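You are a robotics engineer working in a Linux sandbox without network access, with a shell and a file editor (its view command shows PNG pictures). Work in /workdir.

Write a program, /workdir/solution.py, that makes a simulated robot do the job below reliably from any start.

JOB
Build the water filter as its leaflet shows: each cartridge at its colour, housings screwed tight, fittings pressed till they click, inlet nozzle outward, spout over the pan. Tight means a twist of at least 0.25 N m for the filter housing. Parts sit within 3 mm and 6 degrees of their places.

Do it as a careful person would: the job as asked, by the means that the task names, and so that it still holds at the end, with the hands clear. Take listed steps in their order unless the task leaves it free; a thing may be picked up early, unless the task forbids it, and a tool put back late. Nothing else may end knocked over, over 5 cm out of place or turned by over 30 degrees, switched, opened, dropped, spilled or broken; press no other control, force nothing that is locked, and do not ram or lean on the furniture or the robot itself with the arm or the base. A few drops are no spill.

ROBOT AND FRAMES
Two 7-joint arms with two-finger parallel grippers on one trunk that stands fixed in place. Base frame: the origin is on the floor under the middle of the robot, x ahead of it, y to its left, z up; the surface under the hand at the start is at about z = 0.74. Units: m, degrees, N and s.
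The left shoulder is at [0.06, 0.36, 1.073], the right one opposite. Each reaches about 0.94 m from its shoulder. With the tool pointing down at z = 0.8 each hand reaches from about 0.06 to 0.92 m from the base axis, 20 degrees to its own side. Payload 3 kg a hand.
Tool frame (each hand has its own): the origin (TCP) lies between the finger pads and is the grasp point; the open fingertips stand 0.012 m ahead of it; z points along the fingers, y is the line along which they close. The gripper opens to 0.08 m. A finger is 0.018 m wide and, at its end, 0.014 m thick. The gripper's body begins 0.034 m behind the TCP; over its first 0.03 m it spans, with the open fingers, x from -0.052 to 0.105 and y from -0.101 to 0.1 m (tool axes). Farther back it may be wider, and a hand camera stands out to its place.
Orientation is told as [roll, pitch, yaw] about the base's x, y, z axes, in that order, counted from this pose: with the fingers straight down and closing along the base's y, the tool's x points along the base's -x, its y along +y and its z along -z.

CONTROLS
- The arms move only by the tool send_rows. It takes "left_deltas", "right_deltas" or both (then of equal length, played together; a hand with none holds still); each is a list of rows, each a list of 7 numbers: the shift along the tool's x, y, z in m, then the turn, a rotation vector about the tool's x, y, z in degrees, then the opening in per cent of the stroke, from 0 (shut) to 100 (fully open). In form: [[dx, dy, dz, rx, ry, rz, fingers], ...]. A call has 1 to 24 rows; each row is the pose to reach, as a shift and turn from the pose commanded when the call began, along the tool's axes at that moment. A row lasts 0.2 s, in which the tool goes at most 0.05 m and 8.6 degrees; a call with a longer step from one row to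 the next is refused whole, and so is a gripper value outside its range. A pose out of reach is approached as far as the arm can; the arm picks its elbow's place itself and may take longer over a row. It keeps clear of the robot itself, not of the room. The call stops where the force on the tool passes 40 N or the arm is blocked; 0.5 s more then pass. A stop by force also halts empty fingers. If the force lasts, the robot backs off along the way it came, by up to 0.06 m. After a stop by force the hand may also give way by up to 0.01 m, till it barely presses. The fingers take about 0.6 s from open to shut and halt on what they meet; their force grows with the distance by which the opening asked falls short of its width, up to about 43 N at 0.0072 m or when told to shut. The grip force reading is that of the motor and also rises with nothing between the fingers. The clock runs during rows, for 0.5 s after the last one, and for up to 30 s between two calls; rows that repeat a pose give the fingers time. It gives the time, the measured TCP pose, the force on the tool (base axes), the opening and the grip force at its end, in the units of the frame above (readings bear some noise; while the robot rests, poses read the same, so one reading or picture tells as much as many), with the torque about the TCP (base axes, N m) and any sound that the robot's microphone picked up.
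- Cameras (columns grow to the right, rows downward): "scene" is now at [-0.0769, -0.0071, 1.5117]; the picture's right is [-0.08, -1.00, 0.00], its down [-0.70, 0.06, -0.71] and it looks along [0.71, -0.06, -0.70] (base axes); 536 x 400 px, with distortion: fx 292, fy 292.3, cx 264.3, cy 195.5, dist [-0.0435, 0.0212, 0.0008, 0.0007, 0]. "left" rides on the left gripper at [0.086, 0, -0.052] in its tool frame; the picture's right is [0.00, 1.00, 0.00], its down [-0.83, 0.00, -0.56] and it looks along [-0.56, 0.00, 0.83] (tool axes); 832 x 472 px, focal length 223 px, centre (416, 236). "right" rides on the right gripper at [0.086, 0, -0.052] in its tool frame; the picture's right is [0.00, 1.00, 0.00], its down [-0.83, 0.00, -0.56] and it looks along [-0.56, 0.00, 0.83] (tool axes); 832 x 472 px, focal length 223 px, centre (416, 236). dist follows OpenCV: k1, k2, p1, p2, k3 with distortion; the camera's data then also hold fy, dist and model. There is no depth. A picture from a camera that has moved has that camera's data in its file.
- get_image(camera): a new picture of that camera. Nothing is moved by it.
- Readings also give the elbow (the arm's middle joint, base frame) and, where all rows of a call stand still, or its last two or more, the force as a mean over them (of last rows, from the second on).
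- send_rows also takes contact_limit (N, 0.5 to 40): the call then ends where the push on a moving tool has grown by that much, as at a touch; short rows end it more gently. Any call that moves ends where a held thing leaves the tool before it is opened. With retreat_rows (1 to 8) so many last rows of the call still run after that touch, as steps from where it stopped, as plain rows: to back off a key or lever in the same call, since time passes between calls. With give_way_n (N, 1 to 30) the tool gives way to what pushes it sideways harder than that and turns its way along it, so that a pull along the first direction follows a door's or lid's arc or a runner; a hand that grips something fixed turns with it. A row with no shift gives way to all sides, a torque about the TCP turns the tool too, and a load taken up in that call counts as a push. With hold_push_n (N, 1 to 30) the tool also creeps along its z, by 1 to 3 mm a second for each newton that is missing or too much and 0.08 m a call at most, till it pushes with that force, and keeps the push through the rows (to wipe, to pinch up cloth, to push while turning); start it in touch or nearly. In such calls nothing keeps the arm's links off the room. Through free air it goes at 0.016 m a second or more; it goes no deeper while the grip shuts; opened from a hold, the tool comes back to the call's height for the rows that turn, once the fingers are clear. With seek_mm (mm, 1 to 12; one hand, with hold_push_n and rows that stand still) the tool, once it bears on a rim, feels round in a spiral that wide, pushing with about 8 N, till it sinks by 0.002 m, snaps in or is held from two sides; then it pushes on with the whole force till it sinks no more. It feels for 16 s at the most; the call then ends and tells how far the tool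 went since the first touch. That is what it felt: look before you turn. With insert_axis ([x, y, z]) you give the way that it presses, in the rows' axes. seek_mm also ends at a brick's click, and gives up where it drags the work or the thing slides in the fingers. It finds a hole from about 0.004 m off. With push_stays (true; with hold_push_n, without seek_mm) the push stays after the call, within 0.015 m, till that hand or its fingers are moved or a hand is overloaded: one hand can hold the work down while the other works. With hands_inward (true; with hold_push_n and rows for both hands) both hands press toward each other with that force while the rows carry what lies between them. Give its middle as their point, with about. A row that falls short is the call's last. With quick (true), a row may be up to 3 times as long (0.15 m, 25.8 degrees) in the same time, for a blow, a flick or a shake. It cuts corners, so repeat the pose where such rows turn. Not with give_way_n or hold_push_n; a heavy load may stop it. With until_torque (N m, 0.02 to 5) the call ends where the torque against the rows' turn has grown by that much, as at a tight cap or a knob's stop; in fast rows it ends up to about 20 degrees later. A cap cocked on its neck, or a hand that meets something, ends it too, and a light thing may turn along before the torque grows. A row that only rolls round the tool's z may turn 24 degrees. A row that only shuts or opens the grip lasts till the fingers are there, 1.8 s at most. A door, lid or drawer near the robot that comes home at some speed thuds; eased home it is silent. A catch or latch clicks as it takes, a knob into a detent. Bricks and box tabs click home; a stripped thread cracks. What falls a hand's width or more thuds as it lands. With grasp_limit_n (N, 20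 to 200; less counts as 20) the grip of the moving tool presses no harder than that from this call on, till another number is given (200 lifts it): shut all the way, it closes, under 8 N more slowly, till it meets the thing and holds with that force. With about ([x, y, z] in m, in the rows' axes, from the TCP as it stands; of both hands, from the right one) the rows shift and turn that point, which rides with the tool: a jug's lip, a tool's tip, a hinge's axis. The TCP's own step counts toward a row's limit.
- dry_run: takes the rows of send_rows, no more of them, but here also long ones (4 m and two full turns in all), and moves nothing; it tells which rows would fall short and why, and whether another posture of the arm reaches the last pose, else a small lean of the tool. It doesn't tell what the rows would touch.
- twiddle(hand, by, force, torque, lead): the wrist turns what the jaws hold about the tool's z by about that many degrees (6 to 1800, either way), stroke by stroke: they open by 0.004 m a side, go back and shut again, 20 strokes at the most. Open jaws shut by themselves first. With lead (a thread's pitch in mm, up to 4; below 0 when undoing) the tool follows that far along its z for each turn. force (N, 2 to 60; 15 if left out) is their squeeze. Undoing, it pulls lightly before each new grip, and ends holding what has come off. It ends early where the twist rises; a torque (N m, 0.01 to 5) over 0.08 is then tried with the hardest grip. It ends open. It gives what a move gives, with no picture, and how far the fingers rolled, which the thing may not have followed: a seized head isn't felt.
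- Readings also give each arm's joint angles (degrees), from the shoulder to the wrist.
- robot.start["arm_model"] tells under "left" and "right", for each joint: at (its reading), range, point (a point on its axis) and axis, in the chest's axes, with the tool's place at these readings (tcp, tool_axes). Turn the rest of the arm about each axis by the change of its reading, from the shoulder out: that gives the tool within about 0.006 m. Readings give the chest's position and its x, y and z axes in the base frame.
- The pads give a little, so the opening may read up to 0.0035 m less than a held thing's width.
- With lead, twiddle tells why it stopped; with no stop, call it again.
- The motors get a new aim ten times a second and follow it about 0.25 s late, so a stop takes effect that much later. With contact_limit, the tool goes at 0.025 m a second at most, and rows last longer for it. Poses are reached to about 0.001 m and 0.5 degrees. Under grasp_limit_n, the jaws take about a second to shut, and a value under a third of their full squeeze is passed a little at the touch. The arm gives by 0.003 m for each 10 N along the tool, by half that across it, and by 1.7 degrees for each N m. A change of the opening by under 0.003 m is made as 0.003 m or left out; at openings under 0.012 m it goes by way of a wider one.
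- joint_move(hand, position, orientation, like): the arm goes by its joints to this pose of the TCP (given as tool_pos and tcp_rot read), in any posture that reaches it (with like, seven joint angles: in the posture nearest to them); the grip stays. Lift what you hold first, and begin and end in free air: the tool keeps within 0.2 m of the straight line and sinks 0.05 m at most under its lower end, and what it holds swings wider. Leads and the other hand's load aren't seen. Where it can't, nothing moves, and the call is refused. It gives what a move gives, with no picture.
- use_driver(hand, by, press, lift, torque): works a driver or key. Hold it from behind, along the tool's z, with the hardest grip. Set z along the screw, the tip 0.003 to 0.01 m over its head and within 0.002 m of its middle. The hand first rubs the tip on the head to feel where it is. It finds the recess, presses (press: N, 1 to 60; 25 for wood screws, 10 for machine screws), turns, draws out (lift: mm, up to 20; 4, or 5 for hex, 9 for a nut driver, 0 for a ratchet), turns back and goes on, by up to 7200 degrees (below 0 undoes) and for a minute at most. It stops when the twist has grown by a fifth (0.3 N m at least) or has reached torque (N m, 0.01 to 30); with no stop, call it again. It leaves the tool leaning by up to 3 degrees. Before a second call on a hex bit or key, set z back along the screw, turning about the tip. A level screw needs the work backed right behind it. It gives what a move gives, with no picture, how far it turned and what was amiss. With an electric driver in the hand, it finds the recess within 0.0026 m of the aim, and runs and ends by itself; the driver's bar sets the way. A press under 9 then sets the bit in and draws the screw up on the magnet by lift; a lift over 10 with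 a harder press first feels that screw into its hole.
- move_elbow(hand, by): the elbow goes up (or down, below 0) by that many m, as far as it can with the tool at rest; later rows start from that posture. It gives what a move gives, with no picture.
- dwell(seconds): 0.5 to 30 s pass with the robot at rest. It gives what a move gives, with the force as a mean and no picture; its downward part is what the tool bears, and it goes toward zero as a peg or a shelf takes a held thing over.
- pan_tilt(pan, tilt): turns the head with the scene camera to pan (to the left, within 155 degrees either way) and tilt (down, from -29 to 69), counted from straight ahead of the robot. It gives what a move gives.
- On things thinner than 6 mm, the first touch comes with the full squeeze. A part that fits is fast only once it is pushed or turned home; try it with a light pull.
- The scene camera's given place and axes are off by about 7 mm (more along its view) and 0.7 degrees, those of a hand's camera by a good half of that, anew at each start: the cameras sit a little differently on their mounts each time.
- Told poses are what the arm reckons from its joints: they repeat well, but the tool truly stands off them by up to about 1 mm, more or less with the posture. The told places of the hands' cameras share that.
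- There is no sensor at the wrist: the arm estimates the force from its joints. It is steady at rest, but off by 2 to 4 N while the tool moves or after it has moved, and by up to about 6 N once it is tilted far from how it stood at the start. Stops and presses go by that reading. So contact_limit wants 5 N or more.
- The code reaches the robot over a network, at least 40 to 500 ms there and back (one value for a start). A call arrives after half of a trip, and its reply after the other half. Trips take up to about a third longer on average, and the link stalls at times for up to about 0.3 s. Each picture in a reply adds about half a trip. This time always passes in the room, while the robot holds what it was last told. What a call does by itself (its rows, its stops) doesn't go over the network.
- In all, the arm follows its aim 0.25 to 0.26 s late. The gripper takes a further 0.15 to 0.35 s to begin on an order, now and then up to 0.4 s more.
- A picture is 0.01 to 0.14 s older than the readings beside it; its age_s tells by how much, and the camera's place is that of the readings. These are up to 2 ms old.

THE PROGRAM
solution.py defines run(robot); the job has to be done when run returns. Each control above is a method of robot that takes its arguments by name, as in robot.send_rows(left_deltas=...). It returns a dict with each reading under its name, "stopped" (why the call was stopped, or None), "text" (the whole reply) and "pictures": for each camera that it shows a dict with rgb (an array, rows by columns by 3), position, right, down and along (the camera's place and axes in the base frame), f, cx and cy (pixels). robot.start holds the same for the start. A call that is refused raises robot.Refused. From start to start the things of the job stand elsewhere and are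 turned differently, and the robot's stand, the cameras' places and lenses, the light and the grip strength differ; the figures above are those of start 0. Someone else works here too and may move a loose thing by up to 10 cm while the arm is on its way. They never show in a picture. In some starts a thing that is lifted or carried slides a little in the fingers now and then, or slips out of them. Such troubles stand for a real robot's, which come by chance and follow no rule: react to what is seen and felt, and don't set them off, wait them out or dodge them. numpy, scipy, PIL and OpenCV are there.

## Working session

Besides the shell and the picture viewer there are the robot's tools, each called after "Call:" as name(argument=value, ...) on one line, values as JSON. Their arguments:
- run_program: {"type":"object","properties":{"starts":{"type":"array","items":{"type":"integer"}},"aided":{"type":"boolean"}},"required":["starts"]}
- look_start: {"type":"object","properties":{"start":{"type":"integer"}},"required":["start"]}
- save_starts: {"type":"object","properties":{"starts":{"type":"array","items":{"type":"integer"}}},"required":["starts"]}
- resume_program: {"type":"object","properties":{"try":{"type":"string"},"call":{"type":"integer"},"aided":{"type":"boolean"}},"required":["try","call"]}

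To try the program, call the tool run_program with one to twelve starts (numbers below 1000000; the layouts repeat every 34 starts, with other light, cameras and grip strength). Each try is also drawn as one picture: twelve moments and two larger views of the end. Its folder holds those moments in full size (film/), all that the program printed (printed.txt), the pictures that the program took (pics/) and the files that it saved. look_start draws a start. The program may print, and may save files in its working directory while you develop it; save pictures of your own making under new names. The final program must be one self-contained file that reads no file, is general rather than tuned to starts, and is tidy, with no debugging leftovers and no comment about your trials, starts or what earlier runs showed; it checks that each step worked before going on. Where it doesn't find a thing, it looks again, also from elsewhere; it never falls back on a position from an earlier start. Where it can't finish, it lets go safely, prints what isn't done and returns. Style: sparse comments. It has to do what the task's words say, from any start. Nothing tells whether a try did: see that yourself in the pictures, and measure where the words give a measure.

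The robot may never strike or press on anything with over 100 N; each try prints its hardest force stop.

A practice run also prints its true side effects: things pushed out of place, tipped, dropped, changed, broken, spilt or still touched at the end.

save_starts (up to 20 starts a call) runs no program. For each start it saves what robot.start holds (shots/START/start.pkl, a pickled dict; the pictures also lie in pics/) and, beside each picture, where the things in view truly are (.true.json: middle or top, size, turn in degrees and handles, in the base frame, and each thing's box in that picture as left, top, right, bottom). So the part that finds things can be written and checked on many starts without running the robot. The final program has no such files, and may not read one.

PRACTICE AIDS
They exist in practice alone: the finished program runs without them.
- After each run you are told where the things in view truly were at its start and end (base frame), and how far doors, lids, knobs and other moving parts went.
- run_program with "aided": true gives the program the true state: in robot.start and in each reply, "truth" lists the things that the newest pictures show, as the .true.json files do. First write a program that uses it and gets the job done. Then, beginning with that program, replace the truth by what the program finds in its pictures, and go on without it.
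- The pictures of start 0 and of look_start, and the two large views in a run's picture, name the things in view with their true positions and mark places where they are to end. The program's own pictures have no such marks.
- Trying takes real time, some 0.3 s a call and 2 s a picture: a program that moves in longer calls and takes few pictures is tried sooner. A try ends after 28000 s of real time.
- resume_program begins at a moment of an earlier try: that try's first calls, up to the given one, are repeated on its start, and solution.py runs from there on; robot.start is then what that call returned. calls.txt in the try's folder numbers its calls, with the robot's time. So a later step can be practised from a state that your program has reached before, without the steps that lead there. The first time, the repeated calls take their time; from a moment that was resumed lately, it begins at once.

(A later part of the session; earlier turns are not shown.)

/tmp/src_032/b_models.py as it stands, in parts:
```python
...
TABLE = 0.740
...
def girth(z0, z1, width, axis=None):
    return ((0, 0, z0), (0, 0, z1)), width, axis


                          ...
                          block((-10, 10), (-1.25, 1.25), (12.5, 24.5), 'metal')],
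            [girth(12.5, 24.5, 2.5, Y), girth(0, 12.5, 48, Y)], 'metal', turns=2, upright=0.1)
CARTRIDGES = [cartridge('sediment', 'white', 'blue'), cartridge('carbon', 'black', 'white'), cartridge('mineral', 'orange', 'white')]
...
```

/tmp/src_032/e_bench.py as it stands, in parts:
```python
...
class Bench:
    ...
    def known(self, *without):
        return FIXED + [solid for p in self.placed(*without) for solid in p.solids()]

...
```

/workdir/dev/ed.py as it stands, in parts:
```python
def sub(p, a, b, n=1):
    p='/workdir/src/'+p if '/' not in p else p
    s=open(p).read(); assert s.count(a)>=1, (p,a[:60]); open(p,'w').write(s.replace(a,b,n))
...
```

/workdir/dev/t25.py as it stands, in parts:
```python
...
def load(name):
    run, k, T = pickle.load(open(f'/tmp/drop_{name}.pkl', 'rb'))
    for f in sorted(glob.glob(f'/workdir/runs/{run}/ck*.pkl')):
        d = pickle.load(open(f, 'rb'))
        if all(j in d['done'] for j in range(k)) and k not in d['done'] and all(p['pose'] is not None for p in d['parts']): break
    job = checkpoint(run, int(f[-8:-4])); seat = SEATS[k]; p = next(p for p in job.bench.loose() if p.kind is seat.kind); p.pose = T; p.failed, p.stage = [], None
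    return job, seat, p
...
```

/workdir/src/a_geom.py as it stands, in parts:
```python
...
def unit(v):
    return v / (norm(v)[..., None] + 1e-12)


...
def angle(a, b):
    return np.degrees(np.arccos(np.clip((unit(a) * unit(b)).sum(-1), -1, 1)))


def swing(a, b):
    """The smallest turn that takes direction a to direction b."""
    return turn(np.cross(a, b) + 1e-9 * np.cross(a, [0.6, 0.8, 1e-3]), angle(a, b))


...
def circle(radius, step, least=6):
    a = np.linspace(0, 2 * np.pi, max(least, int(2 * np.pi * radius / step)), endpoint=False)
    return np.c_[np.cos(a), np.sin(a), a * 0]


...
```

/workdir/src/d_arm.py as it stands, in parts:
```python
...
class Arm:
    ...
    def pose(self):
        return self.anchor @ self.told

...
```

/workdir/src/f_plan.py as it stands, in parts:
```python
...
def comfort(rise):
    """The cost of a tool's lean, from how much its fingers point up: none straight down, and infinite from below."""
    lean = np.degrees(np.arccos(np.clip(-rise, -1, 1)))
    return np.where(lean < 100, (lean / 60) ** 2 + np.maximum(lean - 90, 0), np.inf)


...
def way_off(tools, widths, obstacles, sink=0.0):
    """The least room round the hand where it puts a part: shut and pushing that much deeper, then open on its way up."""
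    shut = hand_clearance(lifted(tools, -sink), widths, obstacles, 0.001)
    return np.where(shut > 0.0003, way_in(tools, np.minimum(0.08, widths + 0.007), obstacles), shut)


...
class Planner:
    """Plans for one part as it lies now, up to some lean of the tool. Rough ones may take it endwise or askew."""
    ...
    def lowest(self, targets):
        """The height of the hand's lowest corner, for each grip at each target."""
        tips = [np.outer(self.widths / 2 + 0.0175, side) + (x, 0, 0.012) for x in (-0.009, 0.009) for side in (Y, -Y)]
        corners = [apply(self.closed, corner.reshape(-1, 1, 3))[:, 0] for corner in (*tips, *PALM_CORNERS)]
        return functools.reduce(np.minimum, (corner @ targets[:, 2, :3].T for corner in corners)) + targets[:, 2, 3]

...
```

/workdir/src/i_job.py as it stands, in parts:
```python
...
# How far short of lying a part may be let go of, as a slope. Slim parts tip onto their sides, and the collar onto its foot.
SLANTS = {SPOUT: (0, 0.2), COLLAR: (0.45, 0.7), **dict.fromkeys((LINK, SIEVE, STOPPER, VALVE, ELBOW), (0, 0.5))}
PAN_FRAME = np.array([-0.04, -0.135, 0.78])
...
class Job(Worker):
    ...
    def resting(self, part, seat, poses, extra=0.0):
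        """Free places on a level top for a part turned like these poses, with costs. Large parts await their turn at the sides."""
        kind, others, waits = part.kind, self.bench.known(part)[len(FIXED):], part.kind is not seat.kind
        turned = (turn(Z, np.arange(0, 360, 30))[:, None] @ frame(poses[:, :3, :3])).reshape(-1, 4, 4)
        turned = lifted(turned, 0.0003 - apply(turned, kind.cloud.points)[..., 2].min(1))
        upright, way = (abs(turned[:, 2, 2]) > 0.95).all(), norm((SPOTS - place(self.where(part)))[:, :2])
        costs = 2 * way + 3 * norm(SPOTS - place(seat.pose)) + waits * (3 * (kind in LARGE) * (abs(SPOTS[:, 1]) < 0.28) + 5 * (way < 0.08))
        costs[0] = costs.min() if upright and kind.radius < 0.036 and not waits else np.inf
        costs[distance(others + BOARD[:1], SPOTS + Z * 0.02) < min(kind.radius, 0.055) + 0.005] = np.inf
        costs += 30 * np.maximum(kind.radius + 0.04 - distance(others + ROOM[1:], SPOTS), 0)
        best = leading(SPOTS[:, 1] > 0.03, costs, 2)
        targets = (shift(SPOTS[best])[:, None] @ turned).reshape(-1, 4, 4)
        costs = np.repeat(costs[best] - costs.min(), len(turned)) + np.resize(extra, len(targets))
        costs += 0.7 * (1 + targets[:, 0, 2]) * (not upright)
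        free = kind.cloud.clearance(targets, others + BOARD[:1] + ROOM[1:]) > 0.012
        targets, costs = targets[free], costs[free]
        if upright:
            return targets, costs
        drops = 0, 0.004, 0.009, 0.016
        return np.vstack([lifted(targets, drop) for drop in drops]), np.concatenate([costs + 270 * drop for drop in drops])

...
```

```bash
cd /workdir; cat > dev/t26.py <<'EOF'
from t25 import *
job, seat, p = load('3_4'); obs = job.bench.known(p); kind, up = p.kind, p.pose[2,:3]
poses = np.array([swing(unit(side + slant * Z), Z) for slant in (0.45, 0.7) for side in circle(1,1,8)])
T, c = job.resting(p, seat, poses, 3*abs(poses[:,2,2])); P = Planner(p, obs, job.arms)
b = P.costs[:, None] + comfort(T[:, 2, :3] @ P.closed[:, :3, 2].T).T + c
low = P.lowest(T); print(len(T), np.isfinite(b).sum(), (np.isfinite(b) & (low > TABLE)).sum())
k, t = np.nonzero(np.isfinite(b) & (low > TABLE)); o = np.argsort(b[k, t]); k, t = k[o], t[o]
for a in (0, 5000, 20000, 50000, 100000, 150000):
    s = slice(a, a + 1000)
    if a < len(k):
        tools = T[t[s]] @ P.closed[k[s]]; room = way_off(tools, P.widths[k[s]], obs)
        print(a, b[k[s], t[s]].mean().round(2), (room > 0.0003).sum(), np.unique(angle(tools[:, :3, 2], -Z).round(-1)), np.percentile(room, [10, 50, 90]).round(4), abs(tools[:, 2, 1]).mean())
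EOF
dev/py dev/t26.py
```

```text
3072 811200 0
```

```bash
cd /workdir; cat > dev/x1.py <<'EOF'
from ed import sub, span
sub('i_job.py', 'COLLAR: (0.45, 0.7)', 'COLLAR: (0.36, 0.6)')
sub('i_job.py', 'drops = 0, 0.004, 0.009, 0.016\n', 'drops = 0, 0.004, 0.009, 0.016, 0.028\n')
sub('b_models.py', "[girth(12.5, 24.5, 2.5, Y), girth(0, 12.5, 48, Y)]", "[girth(12.5, 24.5, 2.5, Y), girth(0, 12.5, 48, Y), girth(8, 12.5, 52, X)]")
EOF
dev/py dev/x1.py;  (dev/py dev/drop.py 8 0 3_1 3_5 3_4 3_0 3_2 > /tmp/d1.txt &); dev/py dev/drop.py 9 0 1_0 2_0 3_3 3_6 3_7; sleep 20; cat /tmp/d1.txt
```

```text
032_start30 c479 k6 spout collar [ 101.3 -383.9  753.5] tilt 180 az -83: STUCK, #9_2 7s
032_start15 c428 k6 spout collar [-108.4   17.5  744.5] tilt 180 az 58: F:colla 25l 30/80, D:colla 4l 0/0 11s
032_start15 c428 k6 spout collar [  76.6 -112.4  784.5] tilt 180 az 33: F:colla 21l 45/66, D:colla 5l 0/0 16s
031_start19 c547 k6 spout collar [  41.9 -304.5  753.5] tilt 180 az 162: F:colla 25r 30/80, D:colla 4r 0/0 15s
032_start23 c622 k6 spout collar [-152.5 -314.9  744.5] tilt 180 az 143: F:colla 25r 30/80, D:colla 4r 0/0 25s
032_start31 c634 k12 drip grid [-148.7   29.1  752.2] tilt 0 az 0: S:grid 5r 0/0, D:grid 2r 0/0 6s
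031_start27 c848 k12 drip grid [-109.1   21.3  752.2] tilt 180 az 5: STUCK, #8_0 13s
032_start31 c415 k6 spout collar [-231.8 -100.3  744.5] tilt 180 az -71: F:colla 25r 30/80, D:colla 4r 0/0 24s
032_start30 c479 k6 spout collar [-25.3  34.7 784.5] tilt 180 az 51: F:colla 25r 30/80, D:colla 4r 0/0 17s
032_start22 c623 k6 spout collar [-196.5 -330.6  744.5] tilt 180 az 169: F:colla 24r 30/80, D:colla 5r 0/0 28s
```

```bash
cd /workdir; ls src dev; wc -l src/*.py; cat dev/b.sh
```

```text
dev:
arm0.py
b.sh
ba.py
base.py
brief.sh
build0.sh
cache
d1L.pkl
d1R.pkl
data.py
data7.py
devlog.py
devstart.py
dims.py
drop.py
dry.py
e1.py
e10.py
e11.py
e2.py
e3.py
e4.py
e4lib.py
e5.py
e6.py
e7.py
e8.py
e9.py
ed.py
fitparts.py
geom.py
hdata.py
hooks.py
inv.py
lg.sh
lib.py
m1.py
m2.py
m3.py
m4.py
m5.py
meas.py
o.png
ov.py
plan_t.py
py
rings.py
slips.py
sum.sh
t.py
t1.py
t10.py
t11.py
t12.py
t13.py
t14.py
t15.py
t16.py
t17.py
t18.py
t19.py
t2.py
t20.py
t21.py
t22.py
t23.py
t24.py
t25.py
t26.py
t3.py
t4.py
t5.py
t6.py
t7.py
t8.py
t9.py
v.py
view.py
w.py
x1.py

src:
a_geom.py
b_models.py
c_vision.py
d_arm.py
e_bench.py
f_plan.py
g_eyes.py
h_hands.py
i_job.py
   239 src/a_geom.py
   169 src/b_models.py
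   415 src/c_vision.py
   304 src/d_arm.py
    90 src/e_bench.py
   178 src/f_plan.py
   218 src/g_eyes.py
   247 src/h_hands.py
   262 src/i_job.py
  2122 total
#!/bin/bash
# b.sh 'python settings'  -> solution.py with dev hooks
cd /workdir; cat src/[a-z]_*.py dev/hooks.py > solution.py; echo "$1" >> solution.py; python -c "import ast;ast.parse(open('solution.py').read())"
```

```bash
cd /workdir; ls runs | tail -32 | tr '\n' ' '; df -h /workdir /tmp | tail -2; cat dev/hooks.py; dev/b.sh 'TROUBLES=22'; rm -rf /tmp/src_033; cp -r src /tmp/src_033; wc solution.py
```

```text
028_start15 029_start15 030_start1 030_start10 030_start12 030_start16 030_start17 030_start18 030_start3 030_start4 030_start6 030_start8 031_start19 031_start20 031_start21 031_start22 031_start23 031_start24 031_start25 031_start26 031_start27 031_start28 032_start15 032_start21 032_start22 032_start23 032_start26 032_start29 032_start30 032_start31 032_start32 032_start33 /dev/vda        252G   14G   68G  18% /
/dev/vda        252G   14G   68G  18% /


# ---- development hooks (not part of the solution) ----
import pickle, time as _time, traceback as _tb, io as _io, os as _os
LOG = open('log.txt', 'w')
_S = dict(calls=0, t='0', views=0, t0=_time.time(), note='', ck=0)
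KINDS = {k.name: k for k in LARGE + SMALL}
SEATS = [s for step in STEPS for s in step]
def log(*a):
    LOG.write(' '.join(str(x) for x in a) + '\n'); LOG.flush()
def mm(T): return '(%.1f %.1f %.1f)' % tuple(place(T) * 1e3)
def tilt(T): return '%.0f' % angle(T[:3, 2], Z)
def clock(): return f"[c{_S['calls']} t{_S['t']} r{_time.time() - _S['t0']:.0f} u{_time.process_time():.0f}]"
class _Robot:
    def __init__(s, robot): s.r, s.start, s.Refused = robot, robot.start, robot.Refused
    def __getattr__(s, name):
        def f(**k):
            out = getattr(s.r, name)(**k); _S['calls'] += 1; _S['t'] = out.get('time_s', _S['t']); _S['reply'] = out; return out
        return f
def wrap(cls, name):
    def deco(f):
        old = getattr(cls, name); setattr(cls, name, lambda *a, **k: f(old, *a, **k))
    return deco
@wrap(Arm, 'call')
def _(old, self, control, aim=None, **k):
    try:
        return old(self, control, aim, **k)
    finally:
        keep = [l for l in self.text.split('\n') if l.strip() and not (l.startswith(('left_', 'right_', 'chest', 'head', 'time_s')) or 'joints allow' in l or 'stops so far' in l)]
        keep = [l.replace('the force on the tool changed by as much as was asked', 'touch').split('; the commanded pose')[0] for l in keep]
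        o = {a: b for a, b in k.items() if not a.endswith('deltas') and a not in ('hand', 'position', 'orientation', 'like', 'seconds')}
        e = f" dq={np.abs(np.degrees(self.q) - k['like']).max():.0f}" if control == 'joint_move' else ''
        log(f"    c{_S['calls']} {_S['t']} {self.side[0]} {control[:5]} {o or ''} p={mm(self.pose)} F={np.round(_S['reply'].get(self.side + '_contact_force', 0)).tolist()} gap={self.gap * 1e3:.1f}{e} {'! ' + str(keep) if keep else ''}")
@wrap(Arm, 'look')
def _(old, arm):
    v = old(arm); _S['views'] += 1; v.n = _S['views']
    d = dict(png=cv2.imencode('.png', v.rgb)[1], lens=v.lens, tool=v.tool, gap=v.gap, anchor=arm.anchor, mount=arm.mount, balance=arm.balance, side=arm.side,
             parts=[(p.kind.name, p.pose, p.held) for p in _S['job'].bench.parts], truth=_S['reply'].get('truth'), call=_S['calls'])
    pickle.dump(d, open(f'v{v.n:03d}.pkl', 'wb')); return v
@wrap(Arm, 'lower')
def _(old, arm, goal, force):
    h = old(arm, goal, force); log(f'   lower {force} N -> {h * 1e3:.1f} clicks {arm.clicks} xy {((place(arm.pose) - place(goal))[:2] * 1e3).round(1)}'); return h
@wrap(Search, 'best')
def _(old, s, *a):
    f = _S['found'] = old(s, *a); return f
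@wrap(Search, 'refine')
def _(old, s, *a, **k):
    f = old(s, *a, **k); _S.setdefault('refined', []).append((s.kind, f)); del _S['refined'][:-24]; return f
def sight(f): return f'q {f.quality:.2f} e {f.edges:.2f} f {f.fill:.2f} s {f.seen:.1f} lead {f.lead:.2f}' if f else 'none'
@wrap(Lookout, 'locate')
def _(old, job, part, views, resting):
    b = part.pose; ok = old(job, part, views, resting)
    log(f"  LOCATE v{[v.n for v in views]} {part.kind.name} {mm(b)} -> {mm(part.pose) + ' tilt ' + tilt(part.pose) + ' turn %.1f' % mismatch(part.kind, b, part.pose)[1] if ok else 'LOST'} {sight(_S['found'])}")
    return ok
@wrap(Lookout, 'inspect')
def _(old, job, *r):
    part = job.arm.load; b = part.pose; _S['refined'] = []
    try: return old(job, *r)
    finally:
        if part.held:
            T = job.arm.pose @ part.pose; fs = [f for _, f in _S['refined']]; k = int(np.argmin([abs(f.pose - T).max() for f in fs])) if fs else 0
            log(f"  INHAND v{_S['views']} {mm(b)} d {((place(part.pose) - place(b)) * 1e3).round(1)} r {np.degrees(rotvec(part.pose @ inverse(b))).round(1)} #{k} {sight(fs[k]) if fs else ''}")
@wrap(Lookout, 'bearing')
def _(old, job, seat, part):
    _S['refined'] = []; a = old(job, seat, part); f = next(f for _, f in _S['refined'] if f.pose is part.pose)
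    log(f"  BEARING v{_S['views']} {part.kind.name} {a:.1f} {mm(part.pose)} tilt {angle(part.pose[:3, 2], Z):.1f} {sight(f)}"); return a
@wrap(Lookout, 'audit')
def _(old, job, views, parts):
    _S['refined'] = []
    try: old(job, views, parts)
    finally: log(f'   audit v{views[0].n}', *[f'{k.name[:4]} {f.edges:.2f}/{f.fill:.2f}/{f.seen:.1f}' for k, f in _S['refined']])
_align = align
def align(*a):
    x, e = _align(*a); _S['align'] = (x, e); return x, e
@wrap(Lookout, 'register')
def _(old, job, views, point):
    d = job.arm.datum; old(job, views, point); x, e = _S['align']; a = job.arm
    log(f"   register {((apply(d @ inverse(a.anchor), point) - point)[:2] * 1e3).round(1)} {rotvec(d @ inverse(a.anchor))[2] * 1e3:.1f} n {len(e)} e {e.mean() if len(e) else 0:.2f}{' SLID' if a.datum is not d else ''}")
_calibrate = calibrate
def calibrate(arm, views):
    e = _calibrate(arm, views); log('CALIBRATE', arm.side, len(views), round(e, 2), mm(inverse(arm.anchor))); return e
@wrap(Bench, 'sweep')
def _(old, bench, kind, views, *a):
    was = bench.missing(kind); old(bench, kind, views, *a)
    for p in was:
        if p.pose is not None: log(f"  FOUND {kind.name} {mm(p.pose)} tilt {tilt(p.pose)} az {np.degrees(np.arctan2(p.pose[1, 2], p.pose[0, 2])):.0f} least {a[-1]} last {sight(_S['found'])}")
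def show(pl): return f'{pl.cost:.1f} {pl.arm.side[0]} w{pl.width * 1e3:.0f}+{(pl.gap - pl.width) * 1e3:.0f} lean {angle((pl.part.pose @ pl.tool)[:3, 2], -Z):.0f}' if pl else 'none'
for _n in ('direct', 'stand', 'fetch'):
    @wrap(Job, _n)
    def _(old, job, part, seat, obs, n=_n):
        t = _time.time(); pl = old(job, part, seat, obs); log(f"  plan {n} {part.kind.name} {mm(part.pose)} tilt {tilt(part.pose)} {'w/o' if len(obs) < len(job.bench.known(part)) else ''} {show(pl)} {_time.time() - t:.1f}s"); return pl
for _n in ('take', 'insert', 'set_down', 'press', 'centre', 'screw', 'search', 'recover', 'make_room', 'study', 'reconsider', 'swivel'):
    @wrap(Job, _n)
    def _(old, job, *a, n=_n):
        what = f'{a[0].stage} {a[0].part.kind.name} {show(a[0])} tcp {mm(a[0].tool)}' if n == 'take' else a[0].kind.name if a and hasattr(a[0], 'kind') else ''
        log(f' {n.upper()} {what} {clock()}')
        try: return old(job, *a)
        except Trouble as e:
            if n == 'recover' or n == 'set_down': log(' trouble in', n, e)
            raise
@wrap(Worker, 'carry')
def _(old, job, *a):
    T = old(job, *a); log(f'  carried to {mm(T)} tilt {tilt(T)} lean {angle(job.arm.pose[:3, 2], -Z):.0f} {clock()}'); return T
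def _state(job):
    parts = job.bench.parts; plain = lambda o: {k: v for k, v in vars(o).items() if k not in ('robot', 'kind', 'load', 'seat', 'studied')}
    return dict(arms=[plain(a) for a in job.arms], arm=job.arms.index(job.arm), parts=[plain(p) for p in parts], views=_S['views'], calls=_S['calls'],
                done={SEATS.index(p.seat): k for k, p in enumerate(parts) if p.seat}, start=_S['start'])
def restore(job, d):
    parts = job.bench.parts
    for a, s in zip(job.arms, d['arms']): vars(a).update({'datum': s['anchor'], **s})
    for p, s in zip(parts, d['parts']): vars(p).update(s, studied=[])
    job.arm = job.arms[d['arm']]
    for k, v in d['done'].items(): parts[v].seat = SEATS[k]
    _S['views'], _S['calls'] = d['views'], d['calls']
@wrap(Job, 'advance')
def _(old, job, seat, slack):
    if not job.arm.load: pickle.dump(_state(job), open(f"ck{_S['calls']:04d}.pkl", 'wb'))
    log(f'== {seat.kind.name} {mm(seat.pose)} {clock()}')
    if _S['calls'] > LIMIT or _time.time() - _S['t0'] > REAL or SEATS.index(seat) >= STOP: raise KeyboardInterrupt
    try:
        old(job, seat, slack); part = next((p for p in job.bench.parts if p.seat is seat), None)
    except (Trouble, ValueError) as e:
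        log(' TROUBLE', e if isinstance(e, Trouble) else _tb.format_exc()); _S['troubles'] = _S.get('troubles', 0) + 1
        if _S['troubles'] > TROUBLES: raise KeyboardInterrupt
        raise
    if part: log(f'DONE {seat.kind.name} off {((place(part.pose) - place(seat.pose)) * 1e3).round(1)} turn {mismatch(seat.kind, seat.pose, part.pose)[1]:.1f} {clock()}')
@wrap(Lookout, 'begin')
def _(old, job, robot):
    _S['job'] = job
    restore(job, _S['resume']) if RESUME else old(job, robot)
    log('MISSING', [p.kind.name for p in job.bench.missing()], clock())
RESUME, LIMIT, REAL, STOP, TROUBLES = None, 4000, 9000, 99, 12
_run = run
def run(robot):
    r = _S['robot'] = _Robot(robot)
    if RESUME:
        _S['resume'] = pickle.load(open(RESUME, 'rb')); r.start = _S['resume']['start']
    _S['start'] = {**r.start, 'pictures': {k: {a: b for a, b in v.items() if a != 'rgb'} for k, v in r.start['pictures'].items()}}
    try: _run(r)
    except KeyboardInterrupt: log('CUT SHORT'); print('cut short')
    except Exception: log(_tb.format_exc()); print('exception')
    log('END', clock())
  2265  15958 127588 solution.py
```

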